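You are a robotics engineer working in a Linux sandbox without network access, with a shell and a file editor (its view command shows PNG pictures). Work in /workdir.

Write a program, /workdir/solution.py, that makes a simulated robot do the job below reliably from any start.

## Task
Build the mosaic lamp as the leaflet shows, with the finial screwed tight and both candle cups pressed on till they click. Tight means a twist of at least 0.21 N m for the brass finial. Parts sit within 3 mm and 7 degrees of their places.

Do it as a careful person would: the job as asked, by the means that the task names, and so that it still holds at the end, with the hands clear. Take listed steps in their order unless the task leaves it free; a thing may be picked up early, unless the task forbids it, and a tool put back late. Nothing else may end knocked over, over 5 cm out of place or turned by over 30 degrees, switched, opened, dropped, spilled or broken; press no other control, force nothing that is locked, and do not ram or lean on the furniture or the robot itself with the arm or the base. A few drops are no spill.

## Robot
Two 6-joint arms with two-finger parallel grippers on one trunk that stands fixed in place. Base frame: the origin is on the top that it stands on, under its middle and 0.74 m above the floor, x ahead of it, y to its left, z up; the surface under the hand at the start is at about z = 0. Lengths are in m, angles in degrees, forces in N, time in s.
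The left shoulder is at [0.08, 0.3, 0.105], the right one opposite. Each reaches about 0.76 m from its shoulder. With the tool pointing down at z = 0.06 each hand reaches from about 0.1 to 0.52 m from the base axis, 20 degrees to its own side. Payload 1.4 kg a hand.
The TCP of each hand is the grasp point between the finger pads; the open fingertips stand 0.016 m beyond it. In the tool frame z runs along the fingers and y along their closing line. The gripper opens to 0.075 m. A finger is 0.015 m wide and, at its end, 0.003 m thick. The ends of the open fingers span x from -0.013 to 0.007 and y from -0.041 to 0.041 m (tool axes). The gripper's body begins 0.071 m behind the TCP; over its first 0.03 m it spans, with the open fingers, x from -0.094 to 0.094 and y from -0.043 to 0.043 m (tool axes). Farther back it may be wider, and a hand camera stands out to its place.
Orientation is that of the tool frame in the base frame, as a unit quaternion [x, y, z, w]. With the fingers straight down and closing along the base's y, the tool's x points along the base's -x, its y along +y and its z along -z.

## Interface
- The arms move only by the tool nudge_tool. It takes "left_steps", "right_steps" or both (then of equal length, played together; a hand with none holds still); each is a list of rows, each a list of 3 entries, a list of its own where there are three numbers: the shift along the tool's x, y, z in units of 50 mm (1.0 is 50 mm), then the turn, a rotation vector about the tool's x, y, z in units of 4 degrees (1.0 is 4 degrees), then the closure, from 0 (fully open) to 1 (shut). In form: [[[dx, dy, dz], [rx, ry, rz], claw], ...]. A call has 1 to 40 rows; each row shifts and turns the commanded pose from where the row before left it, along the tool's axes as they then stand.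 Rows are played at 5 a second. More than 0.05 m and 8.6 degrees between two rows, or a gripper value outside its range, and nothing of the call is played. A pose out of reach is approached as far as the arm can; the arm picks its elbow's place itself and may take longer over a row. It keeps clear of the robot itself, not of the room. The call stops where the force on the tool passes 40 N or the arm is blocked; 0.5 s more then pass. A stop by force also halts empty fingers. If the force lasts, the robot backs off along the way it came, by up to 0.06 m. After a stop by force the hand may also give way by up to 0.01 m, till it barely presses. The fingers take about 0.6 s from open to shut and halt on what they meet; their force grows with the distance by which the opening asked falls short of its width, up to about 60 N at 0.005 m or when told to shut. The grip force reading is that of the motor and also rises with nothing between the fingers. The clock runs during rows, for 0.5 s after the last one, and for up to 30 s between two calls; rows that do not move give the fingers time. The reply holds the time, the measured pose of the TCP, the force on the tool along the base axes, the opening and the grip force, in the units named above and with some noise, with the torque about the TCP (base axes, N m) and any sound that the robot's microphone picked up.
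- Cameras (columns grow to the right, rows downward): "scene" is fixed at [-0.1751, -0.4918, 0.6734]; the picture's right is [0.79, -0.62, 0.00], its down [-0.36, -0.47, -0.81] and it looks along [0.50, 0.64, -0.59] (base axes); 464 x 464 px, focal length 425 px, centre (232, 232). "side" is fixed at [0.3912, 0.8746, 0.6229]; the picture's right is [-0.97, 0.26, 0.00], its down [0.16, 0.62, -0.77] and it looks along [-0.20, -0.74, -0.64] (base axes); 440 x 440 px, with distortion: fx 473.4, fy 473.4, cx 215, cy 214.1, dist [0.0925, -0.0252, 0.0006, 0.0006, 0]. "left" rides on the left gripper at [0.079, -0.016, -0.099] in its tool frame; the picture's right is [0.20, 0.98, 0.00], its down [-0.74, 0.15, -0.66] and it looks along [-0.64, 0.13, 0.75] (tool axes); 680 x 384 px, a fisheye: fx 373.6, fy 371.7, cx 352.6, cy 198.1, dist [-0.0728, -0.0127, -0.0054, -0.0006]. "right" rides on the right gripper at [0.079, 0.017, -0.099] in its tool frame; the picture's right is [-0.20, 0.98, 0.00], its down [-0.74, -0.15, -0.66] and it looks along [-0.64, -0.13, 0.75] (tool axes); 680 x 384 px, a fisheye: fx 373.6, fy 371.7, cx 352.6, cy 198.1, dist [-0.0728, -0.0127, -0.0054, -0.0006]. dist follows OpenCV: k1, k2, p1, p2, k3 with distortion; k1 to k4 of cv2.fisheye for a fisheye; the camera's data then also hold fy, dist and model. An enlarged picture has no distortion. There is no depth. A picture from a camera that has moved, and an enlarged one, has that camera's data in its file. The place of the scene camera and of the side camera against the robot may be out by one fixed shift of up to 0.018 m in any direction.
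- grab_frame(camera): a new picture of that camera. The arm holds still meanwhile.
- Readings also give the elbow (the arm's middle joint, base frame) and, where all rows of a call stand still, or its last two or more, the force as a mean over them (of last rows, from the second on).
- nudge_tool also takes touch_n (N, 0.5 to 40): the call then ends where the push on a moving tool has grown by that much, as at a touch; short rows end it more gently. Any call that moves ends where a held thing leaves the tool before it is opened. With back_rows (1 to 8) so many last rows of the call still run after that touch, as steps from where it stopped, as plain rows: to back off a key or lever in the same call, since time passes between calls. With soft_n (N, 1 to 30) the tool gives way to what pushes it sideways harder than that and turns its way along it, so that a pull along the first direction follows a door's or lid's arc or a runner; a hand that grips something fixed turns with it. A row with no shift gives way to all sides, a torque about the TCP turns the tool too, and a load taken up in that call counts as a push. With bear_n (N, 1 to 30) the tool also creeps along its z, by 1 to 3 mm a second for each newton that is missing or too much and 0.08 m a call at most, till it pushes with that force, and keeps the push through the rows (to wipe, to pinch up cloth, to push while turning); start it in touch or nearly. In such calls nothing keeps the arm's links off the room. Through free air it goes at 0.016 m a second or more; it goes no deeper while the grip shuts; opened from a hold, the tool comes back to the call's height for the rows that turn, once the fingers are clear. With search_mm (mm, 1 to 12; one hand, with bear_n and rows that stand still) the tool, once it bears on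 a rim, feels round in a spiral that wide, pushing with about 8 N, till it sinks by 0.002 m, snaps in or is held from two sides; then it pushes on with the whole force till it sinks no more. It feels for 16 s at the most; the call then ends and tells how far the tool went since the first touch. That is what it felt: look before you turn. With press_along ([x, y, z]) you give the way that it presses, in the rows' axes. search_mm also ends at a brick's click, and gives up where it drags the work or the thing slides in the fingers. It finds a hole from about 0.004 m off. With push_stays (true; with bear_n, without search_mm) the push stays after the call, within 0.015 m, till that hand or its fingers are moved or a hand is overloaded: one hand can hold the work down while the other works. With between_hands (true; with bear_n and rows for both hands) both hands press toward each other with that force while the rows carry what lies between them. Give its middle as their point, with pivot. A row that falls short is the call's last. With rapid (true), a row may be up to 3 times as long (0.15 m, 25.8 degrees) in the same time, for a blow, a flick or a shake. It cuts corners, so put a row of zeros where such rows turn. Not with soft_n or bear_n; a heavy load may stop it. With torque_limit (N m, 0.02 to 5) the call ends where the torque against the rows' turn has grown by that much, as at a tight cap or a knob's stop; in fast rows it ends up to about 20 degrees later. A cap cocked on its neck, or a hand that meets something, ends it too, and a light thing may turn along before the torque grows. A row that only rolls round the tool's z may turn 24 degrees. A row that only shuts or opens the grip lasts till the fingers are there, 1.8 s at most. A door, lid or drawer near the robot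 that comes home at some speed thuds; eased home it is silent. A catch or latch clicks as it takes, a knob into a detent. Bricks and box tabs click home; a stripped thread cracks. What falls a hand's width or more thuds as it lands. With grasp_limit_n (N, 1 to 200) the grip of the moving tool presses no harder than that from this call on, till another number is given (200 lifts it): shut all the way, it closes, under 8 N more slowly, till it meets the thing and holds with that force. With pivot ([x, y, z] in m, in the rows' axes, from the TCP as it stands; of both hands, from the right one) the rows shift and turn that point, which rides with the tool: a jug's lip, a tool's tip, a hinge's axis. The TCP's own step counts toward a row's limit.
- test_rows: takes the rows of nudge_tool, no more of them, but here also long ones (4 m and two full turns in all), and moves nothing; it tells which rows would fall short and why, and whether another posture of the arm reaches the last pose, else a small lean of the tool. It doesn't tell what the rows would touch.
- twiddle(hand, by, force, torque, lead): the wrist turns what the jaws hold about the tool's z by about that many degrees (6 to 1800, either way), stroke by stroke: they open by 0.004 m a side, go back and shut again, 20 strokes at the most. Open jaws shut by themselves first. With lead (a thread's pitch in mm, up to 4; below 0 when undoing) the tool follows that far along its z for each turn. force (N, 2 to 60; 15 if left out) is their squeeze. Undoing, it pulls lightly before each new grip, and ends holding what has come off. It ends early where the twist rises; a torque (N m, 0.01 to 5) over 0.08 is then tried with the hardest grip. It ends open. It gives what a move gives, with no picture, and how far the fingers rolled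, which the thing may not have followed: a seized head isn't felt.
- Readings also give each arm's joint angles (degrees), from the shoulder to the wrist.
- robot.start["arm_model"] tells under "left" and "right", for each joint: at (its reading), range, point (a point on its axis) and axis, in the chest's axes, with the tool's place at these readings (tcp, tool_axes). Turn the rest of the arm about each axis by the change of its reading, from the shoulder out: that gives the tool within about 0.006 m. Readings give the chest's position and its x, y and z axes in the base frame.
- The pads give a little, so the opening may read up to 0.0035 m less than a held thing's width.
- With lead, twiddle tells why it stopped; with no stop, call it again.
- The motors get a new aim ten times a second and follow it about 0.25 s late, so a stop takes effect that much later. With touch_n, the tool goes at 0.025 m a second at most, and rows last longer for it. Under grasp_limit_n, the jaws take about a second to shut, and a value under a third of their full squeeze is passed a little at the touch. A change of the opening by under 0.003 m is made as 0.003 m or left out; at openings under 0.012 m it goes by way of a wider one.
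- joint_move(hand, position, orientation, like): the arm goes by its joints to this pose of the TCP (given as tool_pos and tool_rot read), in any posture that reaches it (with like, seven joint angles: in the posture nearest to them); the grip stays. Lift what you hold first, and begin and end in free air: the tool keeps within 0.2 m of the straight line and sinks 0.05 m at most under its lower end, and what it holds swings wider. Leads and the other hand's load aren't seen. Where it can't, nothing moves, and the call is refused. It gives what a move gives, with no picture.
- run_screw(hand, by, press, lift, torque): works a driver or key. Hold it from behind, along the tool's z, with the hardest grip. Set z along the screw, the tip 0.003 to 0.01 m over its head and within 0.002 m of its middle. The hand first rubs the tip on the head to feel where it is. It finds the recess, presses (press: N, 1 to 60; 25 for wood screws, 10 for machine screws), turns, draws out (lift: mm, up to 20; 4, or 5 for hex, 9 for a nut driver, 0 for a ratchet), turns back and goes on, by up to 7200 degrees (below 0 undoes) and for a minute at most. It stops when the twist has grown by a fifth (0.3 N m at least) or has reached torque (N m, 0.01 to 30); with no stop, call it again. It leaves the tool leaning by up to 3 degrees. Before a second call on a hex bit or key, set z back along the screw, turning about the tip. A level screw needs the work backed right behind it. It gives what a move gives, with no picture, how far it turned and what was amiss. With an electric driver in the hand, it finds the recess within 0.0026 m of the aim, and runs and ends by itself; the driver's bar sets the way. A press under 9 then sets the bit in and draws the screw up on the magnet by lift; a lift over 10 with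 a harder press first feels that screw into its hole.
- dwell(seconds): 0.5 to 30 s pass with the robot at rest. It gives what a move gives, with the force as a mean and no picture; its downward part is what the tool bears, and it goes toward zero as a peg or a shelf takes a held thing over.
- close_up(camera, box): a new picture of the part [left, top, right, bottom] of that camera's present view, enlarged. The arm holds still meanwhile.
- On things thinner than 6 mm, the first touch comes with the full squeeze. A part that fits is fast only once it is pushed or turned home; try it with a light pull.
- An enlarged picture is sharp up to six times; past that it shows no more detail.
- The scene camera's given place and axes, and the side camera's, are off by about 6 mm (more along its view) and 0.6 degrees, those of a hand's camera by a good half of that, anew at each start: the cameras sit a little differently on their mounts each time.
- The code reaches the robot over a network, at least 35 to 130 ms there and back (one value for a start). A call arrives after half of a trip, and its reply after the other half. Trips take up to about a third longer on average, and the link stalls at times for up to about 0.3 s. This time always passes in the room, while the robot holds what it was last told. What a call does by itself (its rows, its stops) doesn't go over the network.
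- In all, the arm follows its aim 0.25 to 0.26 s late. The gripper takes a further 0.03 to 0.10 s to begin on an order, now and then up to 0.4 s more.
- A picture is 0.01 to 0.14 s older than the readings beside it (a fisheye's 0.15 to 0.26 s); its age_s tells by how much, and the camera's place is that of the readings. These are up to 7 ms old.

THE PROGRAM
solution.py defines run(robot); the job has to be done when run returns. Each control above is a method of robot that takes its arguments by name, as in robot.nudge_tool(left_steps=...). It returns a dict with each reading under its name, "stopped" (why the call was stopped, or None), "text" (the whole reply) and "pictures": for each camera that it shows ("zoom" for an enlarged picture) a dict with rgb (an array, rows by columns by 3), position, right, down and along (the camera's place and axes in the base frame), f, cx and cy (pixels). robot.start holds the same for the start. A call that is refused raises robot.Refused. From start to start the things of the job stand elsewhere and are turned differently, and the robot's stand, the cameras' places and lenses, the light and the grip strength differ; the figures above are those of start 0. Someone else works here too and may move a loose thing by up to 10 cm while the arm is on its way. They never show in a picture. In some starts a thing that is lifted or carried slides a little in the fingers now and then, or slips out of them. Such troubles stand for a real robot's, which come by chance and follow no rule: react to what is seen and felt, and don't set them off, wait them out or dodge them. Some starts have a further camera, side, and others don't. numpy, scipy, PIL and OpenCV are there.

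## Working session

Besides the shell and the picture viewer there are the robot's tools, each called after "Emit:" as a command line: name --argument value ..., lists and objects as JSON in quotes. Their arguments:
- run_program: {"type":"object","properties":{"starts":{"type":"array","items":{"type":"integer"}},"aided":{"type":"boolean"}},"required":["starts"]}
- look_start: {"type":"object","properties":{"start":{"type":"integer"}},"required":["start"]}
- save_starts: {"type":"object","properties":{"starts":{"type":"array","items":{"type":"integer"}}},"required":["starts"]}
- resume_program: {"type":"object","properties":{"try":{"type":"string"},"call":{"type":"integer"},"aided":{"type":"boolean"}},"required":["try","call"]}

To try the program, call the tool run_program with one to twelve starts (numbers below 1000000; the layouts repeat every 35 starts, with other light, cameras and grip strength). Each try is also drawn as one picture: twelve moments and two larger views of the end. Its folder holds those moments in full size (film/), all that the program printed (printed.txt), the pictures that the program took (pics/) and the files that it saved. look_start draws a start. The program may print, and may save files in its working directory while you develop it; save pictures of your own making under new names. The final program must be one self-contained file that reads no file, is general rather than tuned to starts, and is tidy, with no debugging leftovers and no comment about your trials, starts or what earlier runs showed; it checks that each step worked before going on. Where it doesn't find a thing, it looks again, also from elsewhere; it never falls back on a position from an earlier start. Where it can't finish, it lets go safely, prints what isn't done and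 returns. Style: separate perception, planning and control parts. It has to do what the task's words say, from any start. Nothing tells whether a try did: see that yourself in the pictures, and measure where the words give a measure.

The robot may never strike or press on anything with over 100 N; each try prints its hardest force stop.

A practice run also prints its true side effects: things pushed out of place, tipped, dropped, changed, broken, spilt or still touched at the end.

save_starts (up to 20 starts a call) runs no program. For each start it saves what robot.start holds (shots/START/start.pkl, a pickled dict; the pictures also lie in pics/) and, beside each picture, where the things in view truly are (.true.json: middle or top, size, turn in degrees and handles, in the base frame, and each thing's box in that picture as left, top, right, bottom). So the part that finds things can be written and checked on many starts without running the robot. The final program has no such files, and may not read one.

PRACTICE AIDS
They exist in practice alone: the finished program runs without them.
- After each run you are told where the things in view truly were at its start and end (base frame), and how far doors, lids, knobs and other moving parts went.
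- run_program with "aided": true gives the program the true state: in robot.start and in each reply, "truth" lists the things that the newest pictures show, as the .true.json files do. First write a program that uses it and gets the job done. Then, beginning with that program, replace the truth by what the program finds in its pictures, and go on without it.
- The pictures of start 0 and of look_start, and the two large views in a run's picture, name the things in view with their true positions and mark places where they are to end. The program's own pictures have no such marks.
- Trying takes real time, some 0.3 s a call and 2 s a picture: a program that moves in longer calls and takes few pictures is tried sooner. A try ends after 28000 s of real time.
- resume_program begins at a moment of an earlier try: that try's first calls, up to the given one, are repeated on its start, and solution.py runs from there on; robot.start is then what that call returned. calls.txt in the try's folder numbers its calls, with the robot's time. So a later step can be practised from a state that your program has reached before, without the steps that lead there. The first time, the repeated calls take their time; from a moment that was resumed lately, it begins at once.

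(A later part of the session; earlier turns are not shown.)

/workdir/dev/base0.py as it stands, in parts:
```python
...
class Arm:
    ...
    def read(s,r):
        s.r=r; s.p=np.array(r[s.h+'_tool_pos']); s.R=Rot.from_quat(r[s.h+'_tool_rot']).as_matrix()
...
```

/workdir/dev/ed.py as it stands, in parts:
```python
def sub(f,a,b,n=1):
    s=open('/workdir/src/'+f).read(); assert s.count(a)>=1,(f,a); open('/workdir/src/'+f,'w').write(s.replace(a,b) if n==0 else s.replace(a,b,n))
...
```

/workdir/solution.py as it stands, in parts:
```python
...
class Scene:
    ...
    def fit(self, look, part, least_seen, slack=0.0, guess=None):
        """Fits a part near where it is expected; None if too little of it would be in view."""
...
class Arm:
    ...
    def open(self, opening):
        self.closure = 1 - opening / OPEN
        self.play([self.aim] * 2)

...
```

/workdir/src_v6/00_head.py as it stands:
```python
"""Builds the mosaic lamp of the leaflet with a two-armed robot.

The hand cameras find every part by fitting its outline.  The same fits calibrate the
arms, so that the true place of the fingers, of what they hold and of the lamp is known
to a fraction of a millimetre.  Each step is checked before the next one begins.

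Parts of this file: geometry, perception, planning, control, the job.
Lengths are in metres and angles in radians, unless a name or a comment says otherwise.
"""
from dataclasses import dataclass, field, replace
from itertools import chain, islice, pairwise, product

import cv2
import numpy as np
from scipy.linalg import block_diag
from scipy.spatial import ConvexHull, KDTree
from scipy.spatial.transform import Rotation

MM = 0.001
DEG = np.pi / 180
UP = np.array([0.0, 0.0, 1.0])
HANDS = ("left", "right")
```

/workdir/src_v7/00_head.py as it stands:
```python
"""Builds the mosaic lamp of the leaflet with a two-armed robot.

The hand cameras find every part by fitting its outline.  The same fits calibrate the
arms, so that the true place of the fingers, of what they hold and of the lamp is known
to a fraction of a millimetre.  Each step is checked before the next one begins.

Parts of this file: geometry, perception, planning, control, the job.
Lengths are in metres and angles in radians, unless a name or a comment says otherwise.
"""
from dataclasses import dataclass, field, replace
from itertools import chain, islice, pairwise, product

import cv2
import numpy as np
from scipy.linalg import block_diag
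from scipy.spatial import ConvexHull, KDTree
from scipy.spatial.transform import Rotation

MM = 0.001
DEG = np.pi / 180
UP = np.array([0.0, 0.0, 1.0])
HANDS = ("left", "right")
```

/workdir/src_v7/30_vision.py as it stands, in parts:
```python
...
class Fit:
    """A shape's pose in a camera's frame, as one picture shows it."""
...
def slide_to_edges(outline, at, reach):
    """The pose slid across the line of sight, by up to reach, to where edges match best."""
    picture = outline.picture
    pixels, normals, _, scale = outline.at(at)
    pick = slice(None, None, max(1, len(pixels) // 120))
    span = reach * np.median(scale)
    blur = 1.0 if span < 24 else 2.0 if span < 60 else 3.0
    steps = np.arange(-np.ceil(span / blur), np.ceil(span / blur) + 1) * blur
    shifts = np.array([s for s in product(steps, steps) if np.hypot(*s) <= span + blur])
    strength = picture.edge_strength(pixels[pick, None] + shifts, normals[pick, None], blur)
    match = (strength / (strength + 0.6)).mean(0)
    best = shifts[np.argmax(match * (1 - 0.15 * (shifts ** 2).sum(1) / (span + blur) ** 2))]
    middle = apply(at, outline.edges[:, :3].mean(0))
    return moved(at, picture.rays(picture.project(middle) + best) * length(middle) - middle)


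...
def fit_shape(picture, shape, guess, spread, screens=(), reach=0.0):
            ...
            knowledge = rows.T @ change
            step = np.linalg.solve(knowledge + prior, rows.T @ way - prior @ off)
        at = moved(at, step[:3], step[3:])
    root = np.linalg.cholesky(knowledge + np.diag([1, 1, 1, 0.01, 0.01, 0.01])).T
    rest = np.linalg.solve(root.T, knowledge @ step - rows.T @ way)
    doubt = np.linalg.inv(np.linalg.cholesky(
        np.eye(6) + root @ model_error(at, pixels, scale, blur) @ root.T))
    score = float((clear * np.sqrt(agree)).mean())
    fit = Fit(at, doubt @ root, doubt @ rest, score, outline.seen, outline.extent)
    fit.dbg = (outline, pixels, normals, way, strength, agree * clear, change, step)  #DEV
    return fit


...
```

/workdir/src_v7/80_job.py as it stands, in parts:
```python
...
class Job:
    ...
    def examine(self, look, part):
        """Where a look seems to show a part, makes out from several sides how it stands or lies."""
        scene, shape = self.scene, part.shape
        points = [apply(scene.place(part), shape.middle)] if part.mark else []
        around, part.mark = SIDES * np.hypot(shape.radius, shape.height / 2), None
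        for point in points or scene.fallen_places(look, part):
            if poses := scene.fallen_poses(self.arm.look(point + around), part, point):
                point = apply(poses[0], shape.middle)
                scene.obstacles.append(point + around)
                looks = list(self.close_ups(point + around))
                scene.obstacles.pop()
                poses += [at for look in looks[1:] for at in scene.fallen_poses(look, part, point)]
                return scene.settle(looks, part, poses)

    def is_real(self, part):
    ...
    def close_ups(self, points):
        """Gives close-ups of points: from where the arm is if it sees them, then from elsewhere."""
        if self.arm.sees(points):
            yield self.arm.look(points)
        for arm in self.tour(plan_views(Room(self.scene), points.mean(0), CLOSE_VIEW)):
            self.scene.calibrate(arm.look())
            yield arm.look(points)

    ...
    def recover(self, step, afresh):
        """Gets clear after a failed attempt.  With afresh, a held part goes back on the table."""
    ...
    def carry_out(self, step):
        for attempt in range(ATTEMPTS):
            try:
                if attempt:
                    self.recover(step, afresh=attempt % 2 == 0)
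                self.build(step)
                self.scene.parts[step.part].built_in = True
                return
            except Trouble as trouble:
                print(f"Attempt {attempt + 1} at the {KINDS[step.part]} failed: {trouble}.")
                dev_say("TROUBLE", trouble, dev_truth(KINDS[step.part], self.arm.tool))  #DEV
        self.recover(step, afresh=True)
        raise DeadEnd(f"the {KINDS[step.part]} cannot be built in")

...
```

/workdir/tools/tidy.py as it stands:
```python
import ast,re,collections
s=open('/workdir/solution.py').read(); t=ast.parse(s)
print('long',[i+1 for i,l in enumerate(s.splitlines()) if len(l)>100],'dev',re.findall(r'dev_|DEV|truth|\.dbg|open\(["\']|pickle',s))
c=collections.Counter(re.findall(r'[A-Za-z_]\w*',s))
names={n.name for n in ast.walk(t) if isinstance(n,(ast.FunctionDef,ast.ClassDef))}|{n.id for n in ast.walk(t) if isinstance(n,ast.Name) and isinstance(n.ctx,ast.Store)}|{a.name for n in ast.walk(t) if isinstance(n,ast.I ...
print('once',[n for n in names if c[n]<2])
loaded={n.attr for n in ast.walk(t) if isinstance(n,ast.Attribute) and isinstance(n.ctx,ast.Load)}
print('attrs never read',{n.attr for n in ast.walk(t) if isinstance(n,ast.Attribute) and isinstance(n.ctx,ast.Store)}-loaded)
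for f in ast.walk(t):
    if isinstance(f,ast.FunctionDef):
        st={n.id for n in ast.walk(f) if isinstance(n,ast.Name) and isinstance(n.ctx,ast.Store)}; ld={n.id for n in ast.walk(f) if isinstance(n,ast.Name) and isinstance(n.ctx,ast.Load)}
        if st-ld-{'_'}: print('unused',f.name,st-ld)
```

```bash
cd /workdir && python3 - <<'E'
exec(open('dev/ed.py').read())
sub('30_vision.py','2.0 if span < 60 else 3.0','2.0 if span < 60 else max(3.0, span // 60)')
sub('30_vision.py','''    fit = Fit(at, doubt @ root, doubt @ rest, score, outline.seen, outline.extent)
    fit.dbg = (outline, pixels, normals, way, strength, agree * clear, change, step)  #DEV
    return fit
''','''    fit = Fit(at, doubt @ root, doubt @ rest, score, outline.seen, outline.extent)  #DEV
    fit.dbg = (outline, pixels, normals, way, strength, agree * clear, change, step)  #DEV
    return fit  #DEV
    return Fit(at, doubt @ root, doubt @ rest, score, outline.seen, outline.extent)
''')
sub('80_job.py','''                looks = list(self.close_ups(point + around))
                scene.obstacles.pop()
''','''                try:
                    looks = list(self.close_ups(point + around))
                finally:
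                    scene.obstacles.pop()
''')
sub('80_job.py','''        self.recover(step, afresh=True)
        raise DeadEnd''','''        with suppress(Trouble):
            self.recover(step, afresh=True)
        raise DeadEnd''')
sub('00_head.py','from dataclasses','from contextlib import suppress\nfrom dataclasses')
E
python3 tools/build.py final && python3 tools/tidy.py && diff dev/final_candidate_2.py solution.py; md5sum solution.py
```

```text
2289 lines
long [] dev []
once ['run']
attrs never read set()
9a10
> from contextlib import suppress
509c510
<     blur = 1.0 if span < 24 else 2.0 if span < 60 else 3.0
---
>     blur = 1.0 if span < 24 else 2.0 if span < 60 else max(3.0, span // 60)
577,578c578
<     fit = Fit(at, doubt @ root, doubt @ rest, score, outline.seen, outline.extent)
<     return fit
---
>     return Fit(at, doubt @ root, doubt @ rest, score, outline.seen, outline.extent)
1959,1960c1959,1962
<                 looks = list(self.close_ups(point + around))
<                 scene.obstacles.pop()
---
>                 try:
>                     looks = list(self.close_ups(point + around))
>                 finally:
>                     scene.obstacles.pop()
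2261c2263,2264
<         self.recover(step, afresh=True)
---
>         with suppress(Trouble):
>             self.recover(step, afresh=True)
232f2cd410aae4b44e62d468b774aaed  solution.py
```

Emit:
run_program --starts '[3011,3013,3015,3019,3021,3024,3025,3028,3030,3031,3034,3042]'

```text
start 3011: the program ran to its end; ended at 1045 s after 576 calls; force stops 0; side effects: none; picture: runs/027_start3011/film.png
truly, at the start (base frame, m): brass bell middle [0.385, 0.52, 0.02], turned -90.0 degrees; blue eye bead middle [0.235, 0.44, 0.021], turned -90.0 degrees; brass collar middle [0.385, 0.36, 0.01], turned -90.0 degrees; two-armed bracket middle [0.31, 0.445, 0.016], turned -90.0 degrees; red bead middle [0.235, 0.525, 0.016], turned -90.0 degrees; votive candle middle [0.29, -0.034, 0.02], turned -92.0 degrees; mosaic shade middle [0.372, -0.038, 0.039], turned -92.0 degrees; votive candle middle [0.285, -0.144, 0.02], turned -92.0 degrees; mosaic shade middle [0.367, -0.148, 0.039], turned -92.0 degrees; brass finial middle [0.235, 0.36, 0.024], turned 90.0 degrees; candle cup middle [0.21, -0.031, 0.018], turned 88.0 degrees; candle cup middle [0.206, -0.141, 0.018], turned 88.0 degrees; orange napkin middle [0.369, -0.317, 0.018], its own corners [[0.377, -0.298, 0.001], [0.471, -0.343, 0.001], [0.281, -0.307, 0.04], [0.233, -0.303, 0.001]], 22% lying open; lamp foot middle [0.335, 0.18, 0.08], turned -90.0 degrees; lamp leaflet middle [0.57, 0.205, 0.133], turned -86.0 degrees; green stem tray middle [0.31, 0.445, 0.007], turned -90.0 degrees
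truly, at the end (base frame, m): brass bell middle [0.335, 0.18, 0.046], turned -149.0 degrees; blue eye bead middle [0.334, 0.18, 0.079], turned -160.0 degrees; brass collar middle [0.335, 0.179, 0.102], turned -120.0 degrees; two-armed bracket middle [0.335, 0.18, 0.12], turned -91.0 degrees; red bead middle [0.335, 0.179, 0.136], turned 174.0 degrees; votive candle middle [0.334, 0.26, 0.153], turned -92.0 degrees; mosaic shade middle [0.335, 0.1, 0.175], turned -102.0 degrees; votive candle middle [0.333, 0.1, 0.153], turned -62.0 degrees; mosaic shade middle [0.336, 0.26, 0.175], turned -42.0 degrees; brass finial middle [0.335, 0.18, 0.167], turned 74.0 degrees; candle cup middle [0.336, 0.26, 0.133], turned 78.0 degrees; candle cup middle [0.334, 0.1, 0.133], turned 91.0 degrees; green stem tray middle [0.31, 0.445, 0.007], turned -90.0 degrees; orange napkin middle [0.369, -0.317, 0.018], its own corners [[0.377, -0.298, 0.001], [0.471, -0.343, 0.001], [0.281, -0.307, 0.04], [0.233, -0.303, 0.001]], 22% lying open; lamp foot middle [0.335, 0.18, 0.08], turned -90.0 degrees; yellow t-shirt middle [0.385, 0.684, 0.035], its own corners (two of the hem, then the upper outer ends) [[0.406, 0.594, 0.014], [0.419, 0.679, 0.002], [0.457, 0.754, 0.001], [0.295, 0.645, 0.004]], the middle of its top edge [0.344, 0.77, 0.004], 22% lying open
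Attempt 1 at the bracket failed: the bracket is not where it was.
Attempt 2 at the bracket failed: the part slipped out of the fingers.
The lamp is built.

start 3013: the program ran to its end; ended at 1001 s after 577 calls; force stops 0; side effects: none; picture: runs/027_start3013/film.png
truly, at the start (base frame, m): brass bell middle [0.335, 0.27, 0.02], turned -90.0 degrees; blue eye bead middle [0.185, 0.19, 0.021], turned -90.0 degrees; brass collar middle [0.335, 0.11, 0.01], turned -90.0 degrees; two-armed bracket middle [0.26, 0.195, 0.016], turned -90.0 degrees; red bead middle [0.185, 0.275, 0.016], turned -90.0 degrees; votive candle middle [0.272, -0.281, 0.02], turned 46.0 degrees; mosaic shade middle [0.34, -0.28, 0.039], turned -90.0 degrees; votive candle middle [0.239, -0.393, 0.02], turned -175.0 degrees; mosaic shade middle [0.34, -0.39, 0.039], turned -90.0 degrees; brass finial middle [0.185, 0.11, 0.024], turned 90.0 degrees; candle cup middle [0.178, -0.28, 0.018], turned 90.0 degrees; candle cup middle [0.178, -0.39, 0.018], turned 90.0 degrees; yellow t-shirt middle [0.335, 0.434, 0.035], its own corners (two of the hem, then the upper outer ends) [[0.356, 0.344, 0.014], [0.369, 0.429, 0.002], [0.407, 0.504, 0.001], [0.245, 0.395, 0.004]], the middle of its top edge [0.294, 0.52, 0.004], 22% lying open; green shade tray middle [0.26, -0.335, 0.007], turned -90.0 degrees; green stem tray middle [0.26, 0.195, 0.007], turned -90.0 degrees; lamp leaflet middle [0.526, -0.119, 0.133], turned -91.0 degrees
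truly, at the end (base frame, m): brass bell middle [0.284, -0.07, 0.046], turned -169.0 degrees; blue eye bead middle [0.284, -0.071, 0.079], turned -99.0 degrees; brass collar middle [0.284, -0.07, 0.102], turned -126.0 degrees; two-armed bracket middle [0.285, -0.07, 0.12], turned -91.0 degrees; red bead middle [0.285, -0.071, 0.136], turned 49.0 degrees; votive candle middle [0.285, 0.01, 0.153], turned 136.0 degrees; mosaic shade middle [0.286, 0.01, 0.175], turned -68.0 degrees; votive candle middle [0.283, -0.151, 0.153], turned -175.0 degrees; mosaic shade middle [0.283, -0.149, 0.175], turned 0.0 degrees; brass finial middle [0.285, -0.07, 0.167], turned 47.0 degrees; candle cup middle [0.283, -0.15, 0.133], turned -71.0 degrees; candle cup middle [0.286, 0.01, 0.133], turned 139.0 degrees; yellow t-shirt middle [0.335, 0.434, 0.035], its own corners (two of the hem, then the upper outer ends) [[0.356, 0.344, 0.014], [0.369, 0.429, 0.002], [0.407, 0.504, 0.001], [0.245, 0.395, 0.004]], the middle of its top edge [0.294, 0.52, 0.004], 22% lying open; green shade tray middle [0.26, -0.335, 0.007], turned -90.0 degrees; orange napkin middle [0.319, -0.567, 0.018], its own corners [[0.327, -0.548, 0.001], [0.421, -0.593, 0.001], [0.231, -0.557, 0.04], [0.183, -0.553, 0.001]], 22% lying open; green stem tray middle [0.26, 0.195, 0.007], turned -90.0 degrees
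Attempt 1 at the collar failed: the collar is not where it was.
The lamp is built.

start 3015: the program ran to its end; ended at 1103 s after 646 calls; force stops 0; side effects: none; picture: runs/027_start3015/film.png
truly, at the start (base frame, m): brass bell middle [0.335, 0.27, 0.02], turned -90.0 degrees; blue eye bead middle [0.185, 0.19, 0.021], turned -90.0 degrees; brass collar middle [0.335, 0.11, 0.01], turned -90.0 degrees; two-armed bracket middle [0.26, 0.195, 0.016], turned -90.0 degrees; red bead middle [0.185, 0.275, 0.016], turned -90.0 degrees; votive candle middle [0.258, -0.28, 0.02], turned -90.0 degrees; mosaic shade middle [0.34, -0.28, 0.039], turned -90.0 degrees; votive candle middle [0.258, -0.39, 0.02], turned -90.0 degrees; mosaic shade middle [0.34, -0.39, 0.039], turned -90.0 degrees; brass finial middle [0.185, 0.11, 0.024], turned 90.0 degrees; candle cup middle [0.178, -0.28, 0.018], turned 90.0 degrees; candle cup middle [0.178, -0.39, 0.018], turned 90.0 degrees; yellow t-shirt middle [0.335, 0.434, 0.035], its own corners (two of the hem, then the upper outer ends) [[0.356, 0.344, 0.014], [0.369, 0.429, 0.002], [0.407, 0.504, 0.001], [0.245, 0.395, 0.004]], the middle of its top edge [0.294, 0.52, 0.004], 22% lying open; green shade tray middle [0.26, -0.335, 0.007], turned -90.0 degrees; green stem tray middle [0.26, 0.195, 0.007], turned -90.0 degrees; lamp foot middle [0.285, -0.07, 0.08], turned -90.0 degrees
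truly, at the end (base frame, m): brass bell middle [0.284, -0.07, 0.046], turned -172.0 degrees; blue eye bead middle [0.285, -0.07, 0.079], turned 10.0 degrees; brass collar middle [0.285, -0.071, 0.102], turned -158.0 degrees; two-armed bracket middle [0.285, -0.07, 0.12], turned -90.0 degrees; red bead middle [0.286, -0.07, 0.136], turned -130.0 degrees; votive candle middle [0.283, -0.15, 0.153], turned -49.0 degrees; mosaic shade middle [0.284, 0.01, 0.175], turned -59.0 degrees; votive candle middle [0.284, 0.01, 0.153], turned -49.0 degrees; mosaic shade middle [0.284, -0.152, 0.175], turned -68.0 degrees; brass finial middle [0.285, -0.07, 0.167], turned 35.0 degrees; candle cup middle [0.284, -0.15, 0.133], turned -176.0 degrees; candle cup middle [0.285, 0.01, 0.133], turned -119.0 degrees; yellow t-shirt middle [0.335, 0.434, 0.035], its own corners (two of the hem, then the upper outer ends) [[0.356, 0.344, 0.014], [0.369, 0.429, 0.002], [0.407, 0.504, 0.001], [0.245, 0.395, 0.004]], the middle of its top edge [0.294, 0.52, 0.004], 22% lying open; green shade tray middle [0.26, -0.335, 0.007], turned -90.0 degrees; orange napkin middle [0.319, -0.567, 0.018], its own corners [[0.327, -0.548, 0.001], [0.421, -0.593, 0.001], [0.231, -0.557, 0.04], [0.183, -0.553, 0.001]], 22% lying open; green stem tray middle [0.26, 0.195, 0.007], turned -90.0 degrees
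Attempt 1 at the bell failed: the part slipped out of the fingers.
Attempt 1 at the collar failed: the part slipped out of the fingers.
The lamp is built.

start 3019: the program ran to its end; ended at 976 s after 559 calls; force stops 0; side effects: none; picture: runs/027_start3019/film.png
truly, at the start (base frame, m): brass bell middle [0.335, 0.27, 0.02], turned -90.0 degrees; blue eye bead middle [0.185, 0.19, 0.021], turned -90.0 degrees; brass collar middle [0.335, 0.11, 0.01], turned -90.0 degrees; two-armed bracket middle [0.26, 0.195, 0.016], turned -90.0 degrees; red bead middle [0.185, 0.275, 0.016], turned -90.0 degrees; votive candle middle [0.258, -0.28, 0.02], turned -90.0 degrees; mosaic shade middle [0.34, -0.28, 0.039], turned -90.0 degrees; votive candle middle [0.258, -0.39, 0.02], turned -90.0 degrees; mosaic shade middle [0.34, -0.39, 0.039], turned -90.0 degrees; brass finial middle [0.185, 0.11, 0.024], turned 90.0 degrees; candle cup middle [0.178, -0.28, 0.018], turned 90.0 degrees; candle cup middle [0.178, -0.39, 0.018], turned 90.0 degrees; yellow t-shirt middle [0.335, 0.434, 0.035], its own corners (two of the hem, then the upper outer ends) [[0.356, 0.344, 0.014], [0.369, 0.429, 0.002], [0.407, 0.504, 0.001], [0.245, 0.395, 0.004]], the middle of its top edge [0.294, 0.52, 0.004], 22% lying open; green shade tray middle [0.26, -0.335, 0.007], turned -90.0 degrees; green stem tray middle [0.26, 0.195, 0.007], turned -90.0 degrees; lamp leaflet middle [0.534, -0.093, 0.133], turned -91.0 degrees
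truly, at the end (base frame, m): brass bell middle [0.284, -0.07, 0.046], turned -169.0 degrees; blue eye bead middle [0.285, -0.07, 0.079], turned 120.0 degrees; brass collar middle [0.285, -0.071, 0.102], turned -68.0 degrees; two-armed bracket middle [0.285, -0.07, 0.12], turned -90.0 degrees; red bead middle [0.286, -0.07, 0.136], turned -121.0 degrees; votive candle middle [0.283, -0.149, 0.153], turned -39.0 degrees; mosaic shade middle [0.284, 0.01, 0.175], turned -70.0 degrees; votive candle middle [0.284, 0.01, 0.153], turned -29.0 degrees; mosaic shade middle [0.283, -0.15, 0.175], turned 1.0 degrees; brass finial middle [0.285, -0.07, 0.167], turned 32.0 degrees; candle cup middle [0.284, -0.15, 0.133], turned -70.0 degrees; candle cup middle [0.285, 0.01, 0.133], turned -110.0 degrees; green shade tray middle [0.26, -0.335, 0.007], turned -90.0 degrees; yellow t-shirt middle [0.335, 0.434, 0.035], its own corners (two of the hem, then the upper outer ends) [[0.356, 0.344, 0.014], [0.369, 0.429, 0.002], [0.407, 0.504, 0.001], [0.245, 0.395, 0.004]], the middle of its top edge [0.294, 0.52, 0.004], 22% lying open; orange napkin middle [0.319, -0.567, 0.018], its own corners [[0.327, -0.548, 0.001], [0.421, -0.593, 0.001], [0.231, -0.557, 0.04], [0.183, -0.553, 0.001]], 22% lying open; green stem tray middle [0.26, 0.195, 0.007], turned -90.0 degrees
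The lamp is built.

start 3021: the program ran to its end; ended at 1137 s after 658 calls; force stops 0; side effects: none; picture: runs/027_start3021/film.png
truly, at the start (base frame, m): brass bell middle [0.335, 0.27, 0.02], turned -90.0 degrees; blue eye bead middle [0.185, 0.19, 0.021], turned -90.0 degrees; brass collar middle [0.335, 0.11, 0.01], turned -90.0 degrees; two-armed bracket middle [0.26, 0.195, 0.016], turned -90.0 degrees; red bead middle [0.185, 0.275, 0.016], turned -90.0 degrees; votive candle middle [0.25, -0.311, 0.02], turned -164.0 degrees; mosaic shade middle [0.349, -0.284, 0.039], turned -90.0 degrees; votive candle middle [0.282, -0.37, 0.02], turned -156.0 degrees; mosaic shade middle [0.348, -0.394, 0.039], turned -90.0 degrees; brass finial middle [0.185, 0.11, 0.024], turned 90.0 degrees; candle cup middle [0.187, -0.284, 0.018], turned 90.0 degrees; candle cup middle [0.186, -0.394, 0.018], turned 90.0 degrees; yellow t-shirt middle [0.335, 0.434, 0.035], its own corners (two of the hem, then the upper outer ends) [[0.356, 0.344, 0.014], [0.369, 0.429, 0.002], [0.407, 0.504, 0.001], [0.245, 0.395, 0.004]], the middle of its top edge [0.294, 0.52, 0.004], 22% lying open; green shade tray middle [0.269, -0.339, 0.007], turned -90.0 degrees; green stem tray middle [0.26, 0.195, 0.007], turned -90.0 degrees; lamp leaflet middle [0.537, -0.103, 0.133], turned -93.0 degrees
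truly, at the end (base frame, m): brass bell middle [0.285, -0.071, 0.046], turned 171.0 degrees; blue eye bead middle [0.285, -0.07, 0.079], turned -135.0 degrees; brass collar middle [0.286, -0.071, 0.102], turned -90.0 degrees; two-armed bracket middle [0.285, -0.07, 0.12], turned -90.0 degrees; red bead middle [0.284, -0.07, 0.136], turned 47.0 degrees; votive candle middle [0.283, -0.15, 0.153], turned -82.0 degrees; mosaic shade middle [0.284, -0.15, 0.175], turned -109.0 degrees; votive candle middle [0.285, 0.01, 0.153], turned -69.0 degrees; mosaic shade middle [0.285, 0.01, 0.175], turned -19.0 degrees; brass finial middle [0.285, -0.07, 0.167], turned 8.0 degrees; candle cup middle [0.284, -0.15, 0.133], turned -169.0 degrees; candle cup middle [0.286, 0.01, 0.133], turned -118.0 degrees; yellow t-shirt middle [0.335, 0.434, 0.035], its own corners (two of the hem, then the upper outer ends) [[0.356, 0.344, 0.014], [0.369, 0.429, 0.002], [0.407, 0.504, 0.001], [0.245, 0.395, 0.004]], the middle of its top edge [0.294, 0.52, 0.004], 22% lying open; green shade tray middle [0.269, -0.339, 0.007], turned -90.0 degrees; orange napkin middle [0.319, -0.567, 0.018], its own corners [[0.327, -0.548, 0.001], [0.421, -0.593, 0.001], [0.231, -0.557, 0.04], [0.183, -0.553, 0.001]], 22% lying open; green stem tray middle [0.26, 0.195, 0.007], turned -90.0 degrees
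Attempt 1 at the finial failed: the part slipped out of the fingers.
The lamp is built.

start 3024: the program ran to its end; ended at 1051 s after 602 calls; force stops 0; side effects: none; picture: runs/027_start3024/film.png
truly, at the start (base frame, m): brass bell middle [0.335, 0.27, 0.02], turned -90.0 degrees; blue eye bead middle [0.185, 0.19, 0.021], turned -90.0 degrees; brass collar middle [0.335, 0.11, 0.01], turned -90.0 degrees; two-armed bracket middle [0.26, 0.195, 0.016], turned -90.0 degrees; red bead middle [0.185, 0.275, 0.016], turned -90.0 degrees; votive candle middle [0.259, -0.278, 0.02], turned -89.0 degrees; mosaic shade middle [0.341, -0.277, 0.039], turned -89.0 degrees; votive candle middle [0.261, -0.388, 0.02], turned -89.0 degrees; mosaic shade middle [0.343, -0.387, 0.039], turned -89.0 degrees; brass finial middle [0.185, 0.11, 0.024], turned 90.0 degrees; candle cup middle [0.179, -0.28, 0.018], turned 91.0 degrees; candle cup middle [0.181, -0.39, 0.018], turned 91.0 degrees; yellow t-shirt middle [0.335, 0.434, 0.035], its own corners (two of the hem, then the upper outer ends) [[0.356, 0.344, 0.014], [0.369, 0.429, 0.002], [0.407, 0.504, 0.001], [0.245, 0.395, 0.004]], the middle of its top edge [0.294, 0.52, 0.004], 22% lying open; green shade tray middle [0.262, -0.333, 0.007], turned -89.0 degrees; green stem tray middle [0.26, 0.195, 0.007], turned -90.0 degrees; lamp leaflet middle [0.518, -0.123, 0.133], turned -94.0 degrees
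truly, at the end (base frame, m): brass bell middle [0.284, -0.07, 0.046], turned -170.0 degrees; blue eye bead middle [0.286, -0.071, 0.079], turned -133.0 degrees; brass collar middle [0.285, -0.07, 0.102], turned -69.0 degrees; two-armed bracket middle [0.285, -0.07, 0.12], turned -91.0 degrees; red bead middle [0.285, -0.071, 0.136], turned -120.0 degrees; votive candle middle [0.283, -0.149, 0.153], turned -38.0 degrees; mosaic shade middle [0.285, 0.01, 0.175], turned -58.0 degrees; votive candle middle [0.286, 0.009, 0.153], turned -30.0 degrees; mosaic shade middle [0.283, -0.149, 0.175], turned -8.0 degrees; brass finial middle [0.285, -0.07, 0.167], turned 48.0 degrees; candle cup middle [0.284, -0.15, 0.133], turned -69.0 degrees; candle cup middle [0.286, 0.01, 0.133], turned -118.0 degrees; green shade tray middle [0.262, -0.333, 0.007], turned -89.0 degrees; yellow t-shirt middle [0.335, 0.434, 0.035], its own corners (two of the hem, then the upper outer ends) [[0.356, 0.344, 0.014], [0.369, 0.429, 0.002], [0.407, 0.504, 0.001], [0.245, 0.395, 0.004]], the middle of its top edge [0.294, 0.52, 0.004], 22% lying open; orange napkin middle [0.319, -0.567, 0.018], its own corners [[0.327, -0.548, 0.001], [0.421, -0.593, 0.001], [0.231, -0.557, 0.04], [0.183, -0.553, 0.001]], 22% lying open; green stem tray middle [0.26, 0.195, 0.007], turned -90.0 degrees
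The lamp is built.

start 3025: the program ran to its end; ended at 1006 s after 561 calls; force stops 0; side effects: none; picture: runs/027_start3025/film.png
truly, at the start (base frame, m): brass bell middle [0.335, 0.27, 0.02], turned -90.0 degrees; blue eye bead middle [0.185, 0.19, 0.021], turned -90.0 degrees; brass collar middle [0.335, 0.11, 0.01], turned -90.0 degrees; two-armed bracket middle [0.26, 0.195, 0.016], turned -90.0 degrees; red bead middle [0.185, 0.275, 0.016], turned -90.0 degrees; votive candle middle [0.261, -0.316, 0.02], turned 26.0 degrees; mosaic shade middle [0.342, -0.275, 0.039], turned -89.0 degrees; votive candle middle [0.253, -0.38, 0.02], turned -69.0 degrees; mosaic shade middle [0.344, -0.385, 0.039], turned -89.0 degrees; brass finial middle [0.185, 0.11, 0.024], turned 90.0 degrees; candle cup middle [0.18, -0.277, 0.018], turned 91.0 degrees; candle cup middle [0.182, -0.387, 0.018], turned 91.0 degrees; yellow t-shirt middle [0.335, 0.434, 0.035], its own corners (two of the hem, then the upper outer ends) [[0.356, 0.344, 0.014], [0.369, 0.429, 0.002], [0.407, 0.504, 0.001], [0.245, 0.395, 0.004]], the middle of its top edge [0.294, 0.52, 0.004], 22% lying open; green shade tray middle [0.263, -0.331, 0.007], turned -89.0 degrees; green stem tray middle [0.26, 0.195, 0.007], turned -90.0 degrees; lamp leaflet middle [0.513, -0.105, 0.133], turned -91.0 degrees
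truly, at the end (base frame, m): brass bell middle [0.284, -0.07, 0.046], turned -169.0 degrees; blue eye bead middle [0.285, -0.069, 0.079], turned 120.0 degrees; brass collar middle [0.286, -0.07, 0.102], turned -70.0 degrees; two-armed bracket middle [0.285, -0.07, 0.12], turned -90.0 degrees; red bead middle [0.285, -0.07, 0.136], turned 148.0 degrees; votive candle middle [0.285, 0.01, 0.153], turned 56.0 degrees; mosaic shade middle [0.285, 0.01, 0.175], turned -59.0 degrees; votive candle middle [0.284, -0.151, 0.153], turned 90.0 degrees; mosaic shade middle [0.285, -0.15, 0.175], turned -9.0 degrees; brass finial middle [0.285, -0.07, 0.167], turned 37.0 degrees; candle cup middle [0.286, 0.01, 0.133], turned -150.0 degrees; candle cup middle [0.285, -0.15, 0.134], turned 148.0 degrees; green shade tray middle [0.263, -0.331, 0.007], turned -89.0 degrees; yellow t-shirt middle [0.335, 0.434, 0.035], its own corners (two of the hem, then the upper outer ends) [[0.356, 0.344, 0.014], [0.369, 0.429, 0.002], [0.407, 0.504, 0.001], [0.245, 0.395, 0.004]], the middle of its top edge [0.294, 0.52, 0.004], 22% lying open; orange napkin middle [0.319, -0.567, 0.018], its own corners [[0.327, -0.548, 0.001], [0.421, -0.593, 0.001], [0.231, -0.557, 0.04], [0.183, -0.553, 0.001]], 22% lying open; green stem tray middle [0.26, 0.195, 0.007], turned -90.0 degrees
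Attempt 1 at the red bead failed: the right arm was stopped on its way.
The lamp is built.

start 3028: the program ran to its end; ended at 1000 s after 566 calls; force stops 0; side effects: none; picture: runs/027_start3028/film.png
truly, at the start (base frame, m): brass bell middle [0.335, 0.27, 0.02], turned -90.0 degrees; blue eye bead middle [0.185, 0.19, 0.021], turned -90.0 degrees; brass collar middle [0.335, 0.11, 0.01], turned -90.0 degrees; two-armed bracket middle [0.26, 0.195, 0.016], turned -90.0 degrees; red bead middle [0.185, 0.275, 0.016], turned -90.0 degrees; votive candle middle [0.252, -0.278, 0.02], turned -91.0 degrees; mosaic shade middle [0.334, -0.28, 0.039], turned -91.0 degrees; votive candle middle [0.23, -0.375, 0.02], turned -91.0 degrees; mosaic shade middle [0.332, -0.39, 0.039], turned -91.0 degrees; brass finial middle [0.185, 0.11, 0.024], turned 90.0 degrees; candle cup middle [0.172, -0.277, 0.018], turned 89.0 degrees; candle cup middle [0.17, -0.387, 0.018], turned 89.0 degrees; yellow t-shirt middle [0.335, 0.434, 0.035], its own corners (two of the hem, then the upper outer ends) [[0.356, 0.344, 0.014], [0.369, 0.429, 0.002], [0.407, 0.504, 0.001], [0.245, 0.395, 0.004]], the middle of its top edge [0.294, 0.52, 0.004], 22% lying open; green shade tray middle [0.253, -0.333, 0.007], turned -91.0 degrees; green stem tray middle [0.26, 0.195, 0.007], turned -90.0 degrees; lamp leaflet middle [0.515, -0.093, 0.133], turned -89.0 degrees
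truly, at the end (base frame, m): brass bell middle [0.284, -0.07, 0.046], turned -169.0 degrees; blue eye bead middle [0.286, -0.07, 0.079], turned -130.0 degrees; brass collar middle [0.284, -0.07, 0.102], turned -129.0 degrees; two-armed bracket middle [0.285, -0.07, 0.12], turned -90.0 degrees; red bead middle [0.285, -0.071, 0.136], turned 50.0 degrees; votive candle middle [0.284, -0.149, 0.153], turned -40.0 degrees; mosaic shade middle [0.284, 0.01, 0.175], turned -60.0 degrees; votive candle middle [0.284, 0.01, 0.153], turned -42.0 degrees; mosaic shade middle [0.284, -0.149, 0.175], turned -10.0 degrees; brass finial middle [0.285, -0.07, 0.167], turned 49.0 degrees; candle cup middle [0.285, -0.15, 0.133], turned -16.0 degrees; candle cup middle [0.285, 0.01, 0.133], turned 137.0 degrees; yellow t-shirt middle [0.335, 0.434, 0.035], its own corners (two of the hem, then the upper outer ends) [[0.356, 0.344, 0.014], [0.369, 0.429, 0.002], [0.407, 0.504, 0.001], [0.245, 0.395, 0.004]], the middle of its top edge [0.294, 0.52, 0.004], 22% lying open; green shade tray middle [0.253, -0.333, 0.007], turned -91.0 degrees; orange napkin middle [0.319, -0.567, 0.018], its own corners [[0.327, -0.548, 0.001], [0.421, -0.593, 0.001], [0.231, -0.557, 0.04], [0.183, -0.553, 0.001]], 22% lying open; green stem tray middle [0.26, 0.195, 0.007], turned -90.0 degrees
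The lamp is built.

start 3030: the program ran to its end; ended at 1015 s after 570 calls; force stops 0; side effects: none; picture: runs/027_start3030/film.png
truly, at the start (base frame, m): brass bell middle [0.335, 0.27, 0.02], turned -90.0 degrees; blue eye bead middle [0.185, 0.19, 0.021], turned -90.0 degrees; brass collar middle [0.335, 0.11, 0.01], turned -90.0 degrees; two-armed bracket middle [0.26, 0.195, 0.016], turned -90.0 degrees; red bead middle [0.185, 0.275, 0.016], turned -90.0 degrees; votive candle middle [0.254, -0.277, 0.02], turned -88.0 degrees; mosaic shade middle [0.336, -0.273, 0.039], turned -88.0 degrees; votive candle middle [0.265, -0.342, 0.02], turned 81.0 degrees; mosaic shade middle [0.34, -0.383, 0.039], turned -88.0 degrees; brass finial middle [0.185, 0.11, 0.024], turned 90.0 degrees; candle cup middle [0.174, -0.28, 0.018], turned 92.0 degrees; candle cup middle [0.178, -0.39, 0.018], turned 92.0 degrees; yellow t-shirt middle [0.335, 0.434, 0.035], its own corners (two of the hem, then the upper outer ends) [[0.356, 0.344, 0.014], [0.369, 0.429, 0.002], [0.407, 0.504, 0.001], [0.245, 0.395, 0.004]], the middle of its top edge [0.294, 0.52, 0.004], 22% lying open; green shade tray middle [0.258, -0.331, 0.007], turned -88.0 degrees; green stem tray middle [0.26, 0.195, 0.007], turned -90.0 degrees; lamp leaflet middle [0.514, -0.09, 0.133], turned -90.0 degrees
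truly, at the end (base frame, m): brass bell middle [0.284, -0.07, 0.046], turned -157.0 degrees; blue eye bead middle [0.285, -0.069, 0.079], turned 120.0 degrees; brass collar middle [0.286, -0.07, 0.102], turned -70.0 degrees; two-armed bracket middle [0.285, -0.07, 0.12], turned -91.0 degrees; red bead middle [0.285, -0.071, 0.136], turned -103.0 degrees; votive candle middle [0.285, 0.01, 0.153], turned 13.0 degrees; mosaic shade middle [0.286, 0.01, 0.175], turned -58.0 degrees; votive candle middle [0.283, -0.15, 0.153], turned 150.0 degrees; mosaic shade middle [0.284, -0.149, 0.175], turned 5.0 degrees; brass finial middle [0.285, -0.07, 0.167], turned 48.0 degrees; candle cup middle [0.284, -0.15, 0.133], turned -68.0 degrees; candle cup middle [0.286, 0.01, 0.134], turned -110.0 degrees; green shade tray middle [0.258, -0.331, 0.007], turned -88.0 degrees; yellow t-shirt middle [0.335, 0.434, 0.035], its own corners (two of the hem, then the upper outer ends) [[0.356, 0.344, 0.014], [0.369, 0.429, 0.002], [0.407, 0.504, 0.001], [0.245, 0.395, 0.004]], the middle of its top edge [0.294, 0.52, 0.004], 22% lying open; orange napkin middle [0.319, -0.567, 0.018], its own corners [[0.327, -0.548, 0.001], [0.421, -0.593, 0.001], [0.231, -0.557, 0.04], [0.183, -0.553, 0.001]], 22% lying open; green stem tray middle [0.26, 0.195, 0.007], turned -90.0 degrees
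The lamp is built.

start 3031: the program ran to its end; ended at 1079 s after 595 calls; force stops 0; side effects: none; picture: runs/027_start3031/film.png
truly, at the start (base frame, m): brass bell middle [0.335, 0.27, 0.02], turned -90.0 degrees; blue eye bead middle [0.185, 0.19, 0.021], turned -90.0 degrees; brass collar middle [0.335, 0.11, 0.01], turned -90.0 degrees; two-armed bracket middle [0.26, 0.195, 0.016], turned -90.0 degrees; red bead middle [0.185, 0.275, 0.016], turned -90.0 degrees; votive candle middle [0.249, -0.283, 0.02], turned 77.0 degrees; mosaic shade middle [0.333, -0.235, 0.039], turned -87.0 degrees; votive candle middle [0.257, -0.349, 0.02], turned -87.0 degrees; mosaic shade middle [0.339, -0.345, 0.039], turned -87.0 degrees; brass finial middle [0.185, 0.11, 0.024], turned 90.0 degrees; candle cup middle [0.171, -0.243, 0.018], turned 93.0 degrees; candle cup middle [0.177, -0.353, 0.018], turned 93.0 degrees; yellow t-shirt middle [0.335, 0.434, 0.035], its own corners (two of the hem, then the upper outer ends) [[0.356, 0.344, 0.014], [0.369, 0.429, 0.002], [0.407, 0.504, 0.001], [0.245, 0.395, 0.004]], the middle of its top edge [0.294, 0.52, 0.004], 22% lying open; green shade tray middle [0.256, -0.294, 0.007], turned -87.0 degrees; green stem tray middle [0.26, 0.195, 0.007], turned -90.0 degrees; lamp foot middle [0.285, -0.07, 0.08], turned -90.0 degrees
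truly, at the end (base frame, m): brass bell middle [0.284, -0.07, 0.046], turned 171.0 degrees; blue eye bead middle [0.284, -0.07, 0.079], turned 11.0 degrees; brass collar middle [0.285, -0.07, 0.102], turned -79.0 degrees; two-armed bracket middle [0.285, -0.07, 0.12], turned -90.0 degrees; red bead middle [0.285, -0.07, 0.136], turned -119.0 degrees; votive candle middle [0.285, 0.009, 0.153], turned 99.0 degrees; mosaic shade middle [0.284, 0.01, 0.175], turned -145.0 degrees; votive candle middle [0.284, -0.149, 0.153], turned -86.0 degrees; mosaic shade middle [0.284, -0.15, 0.175], turned -66.0 degrees; brass finial middle [0.285, -0.07, 0.167], turned 62.0 degrees; candle cup middle [0.285, -0.15, 0.133], turned -86.0 degrees; candle cup middle [0.285, 0.01, 0.133], turned -56.0 degrees; yellow t-shirt middle [0.335, 0.434, 0.035], its own corners (two of the hem, then the upper outer ends) [[0.356, 0.344, 0.014], [0.369, 0.429, 0.002], [0.407, 0.504, 0.001], [0.245, 0.395, 0.004]], the middle of its top edge [0.294, 0.52, 0.004], 22% lying open; green shade tray middle [0.256, -0.294, 0.007], turned -87.0 degrees; orange napkin middle [0.319, -0.567, 0.018], its own corners [[0.327, -0.548, 0.001], [0.421, -0.593, 0.001], [0.231, -0.557, 0.04], [0.183, -0.553, 0.001]], 22% lying open; green stem tray middle [0.26, 0.195, 0.007], turned -90.0 degrees
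The lamp is built.

start 3034: the program ran to its end; ended at 1067 s after 584 calls; force stops 0; side effects: none; picture: runs/027_start3034/film.png
truly, at the start (base frame, m): brass bell middle [0.335, 0.27, 0.02], turned -90.0 degrees; blue eye bead middle [0.185, 0.19, 0.021], turned -90.0 degrees; brass collar middle [0.335, 0.11, 0.01], turned -90.0 degrees; two-armed bracket middle [0.26, 0.195, 0.016], turned -90.0 degrees; red bead middle [0.185, 0.275, 0.016], turned -90.0 degrees; votive candle middle [0.235, -0.297, 0.02], turned -49.0 degrees; mosaic shade middle [0.328, -0.264, 0.039], turned -91.0 degrees; votive candle middle [0.243, -0.372, 0.02], turned -91.0 degrees; mosaic shade middle [0.325, -0.374, 0.039], turned -91.0 degrees; brass finial middle [0.185, 0.11, 0.024], turned 90.0 degrees; candle cup middle [0.166, -0.26, 0.018], turned 89.0 degrees; candle cup middle [0.163, -0.37, 0.018], turned 89.0 degrees; yellow t-shirt middle [0.335, 0.434, 0.035], its own corners (two of the hem, then the upper outer ends) [[0.356, 0.344, 0.014], [0.369, 0.429, 0.002], [0.407, 0.504, 0.001], [0.245, 0.395, 0.004]], the middle of its top edge [0.294, 0.52, 0.004], 22% lying open; green shade tray middle [0.246, -0.317, 0.007], turned -91.0 degrees; green stem tray middle [0.26, 0.195, 0.007], turned -90.0 degrees; lamp leaflet middle [0.52, -0.105, 0.133], turned -92.0 degrees
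truly, at the end (base frame, m): brass bell middle [0.284, -0.07, 0.046], turned -168.0 degrees; blue eye bead middle [0.285, -0.07, 0.079], turned 11.0 degrees; brass collar middle [0.286, -0.07, 0.102], turned -100.0 degrees; two-armed bracket middle [0.285, -0.07, 0.12], turned -90.0 degrees; red bead middle [0.285, -0.07, 0.136], turned 50.0 degrees; votive candle middle [0.284, -0.149, 0.153], turned -78.0 degrees; mosaic shade middle [0.285, 0.011, 0.175], turned -60.0 degrees; votive candle middle [0.285, 0.011, 0.153], turned -40.0 degrees; mosaic shade middle [0.284, -0.149, 0.175], turned -10.0 degrees; brass finial middle [0.285, -0.07, 0.167], turned 38.0 degrees; candle cup middle [0.285, -0.15, 0.133], turned -30.0 degrees; candle cup middle [0.285, 0.01, 0.133], turned -172.0 degrees; yellow t-shirt middle [0.335, 0.434, 0.035], its own corners (two of the hem, then the upper outer ends) [[0.356, 0.344, 0.014], [0.369, 0.429, 0.002], [0.407, 0.504, 0.001], [0.245, 0.395, 0.004]], the middle of its top edge [0.294, 0.52, 0.004], 22% lying open; green shade tray middle [0.246, -0.317, 0.007], turned -91.0 degrees; orange napkin middle [0.319, -0.567, 0.018], its own corners [[0.327, -0.548, 0.001], [0.421, -0.593, 0.001], [0.231, -0.557, 0.04], [0.183, -0.553, 0.001]], 22% lying open; green stem tray middle [0.26, 0.195, 0.007], turned -90.0 degrees
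The lamp is built.

start 3042: the program ran to its end; ended at 1035 s after 571 calls; force stops 0; side effects: none; picture: runs/027_start3042/film.png
truly, at the start (base frame, m): brass bell middle [0.335, 0.27, 0.02], turned -90.0 degrees; blue eye bead middle [0.185, 0.19, 0.021], turned -90.0 degrees; brass collar middle [0.335, 0.11, 0.01], turned -90.0 degrees; two-armed bracket middle [0.26, 0.195, 0.016], turned -90.0 degrees; red bead middle [0.185, 0.275, 0.016], turned -90.0 degrees; votive candle middle [0.24, -0.312, 0.02], turned 91.0 degrees; mosaic shade middle [0.33, -0.285, 0.039], turned -92.0 degrees; votive candle middle [0.245, -0.393, 0.02], turned -92.0 degrees; mosaic shade middle [0.327, -0.395, 0.039], turned -92.0 degrees; brass finial middle [0.185, 0.11, 0.024], turned 90.0 degrees; candle cup middle [0.168, -0.28, 0.018], turned 88.0 degrees; candle cup middle [0.165, -0.39, 0.018], turned 88.0 degrees; yellow t-shirt middle [0.335, 0.434, 0.035], its own corners (two of the hem, then the upper outer ends) [[0.356, 0.344, 0.014], [0.369, 0.429, 0.002], [0.407, 0.504, 0.001], [0.245, 0.395, 0.004]], the middle of its top edge [0.294, 0.52, 0.004], 22% lying open; green shade tray middle [0.249, -0.338, 0.007], turned -92.0 degrees; green stem tray middle [0.26, 0.195, 0.007], turned -90.0 degrees; lamp foot middle [0.285, -0.07, 0.08], turned -90.0 degrees
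truly, at the end (base frame, m): brass bell middle [0.284, -0.071, 0.046], turned -170.0 degrees; blue eye bead middle [0.284, -0.07, 0.079], turned 11.0 degrees; brass collar middle [0.286, -0.07, 0.102], turned -100.0 degrees; two-armed bracket middle [0.285, -0.07, 0.12], turned -91.0 degrees; red bead middle [0.284, -0.07, 0.136], turned 50.0 degrees; votive candle middle [0.282, -0.15, 0.153], turned 73.0 degrees; mosaic shade middle [0.285, 0.01, 0.175], turned -60.0 degrees; votive candle middle [0.285, 0.009, 0.153], turned -31.0 degrees; mosaic shade middle [0.282, -0.15, 0.175], turned -11.0 degrees; brass finial middle [0.285, -0.07, 0.167], turned 35.0 degrees; candle cup middle [0.283, -0.15, 0.133], turned -71.0 degrees; candle cup middle [0.286, 0.01, 0.133], turned -112.0 degrees; green shade tray middle [0.249, -0.338, 0.007], turned -92.0 degrees; yellow t-shirt middle [0.335, 0.434, 0.035], its own corners (two of the hem, then the upper outer ends) [[0.356, 0.344, 0.014], [0.369, 0.429, 0.002], [0.407, 0.504, 0.001], [0.245, 0.395, 0.004]], the middle of its top edge [0.294, 0.52, 0.004], 22% lying open; orange napkin middle [0.319, -0.567, 0.018], its own corners [[0.327, -0.548, 0.001], [0.421, -0.593, 0.001], [0.231, -0.557, 0.04], [0.183, -0.553, 0.001]], 22% lying open; green stem tray middle [0.26, 0.195, 0.007], turned -90.0 degrees
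The lamp is built.
```

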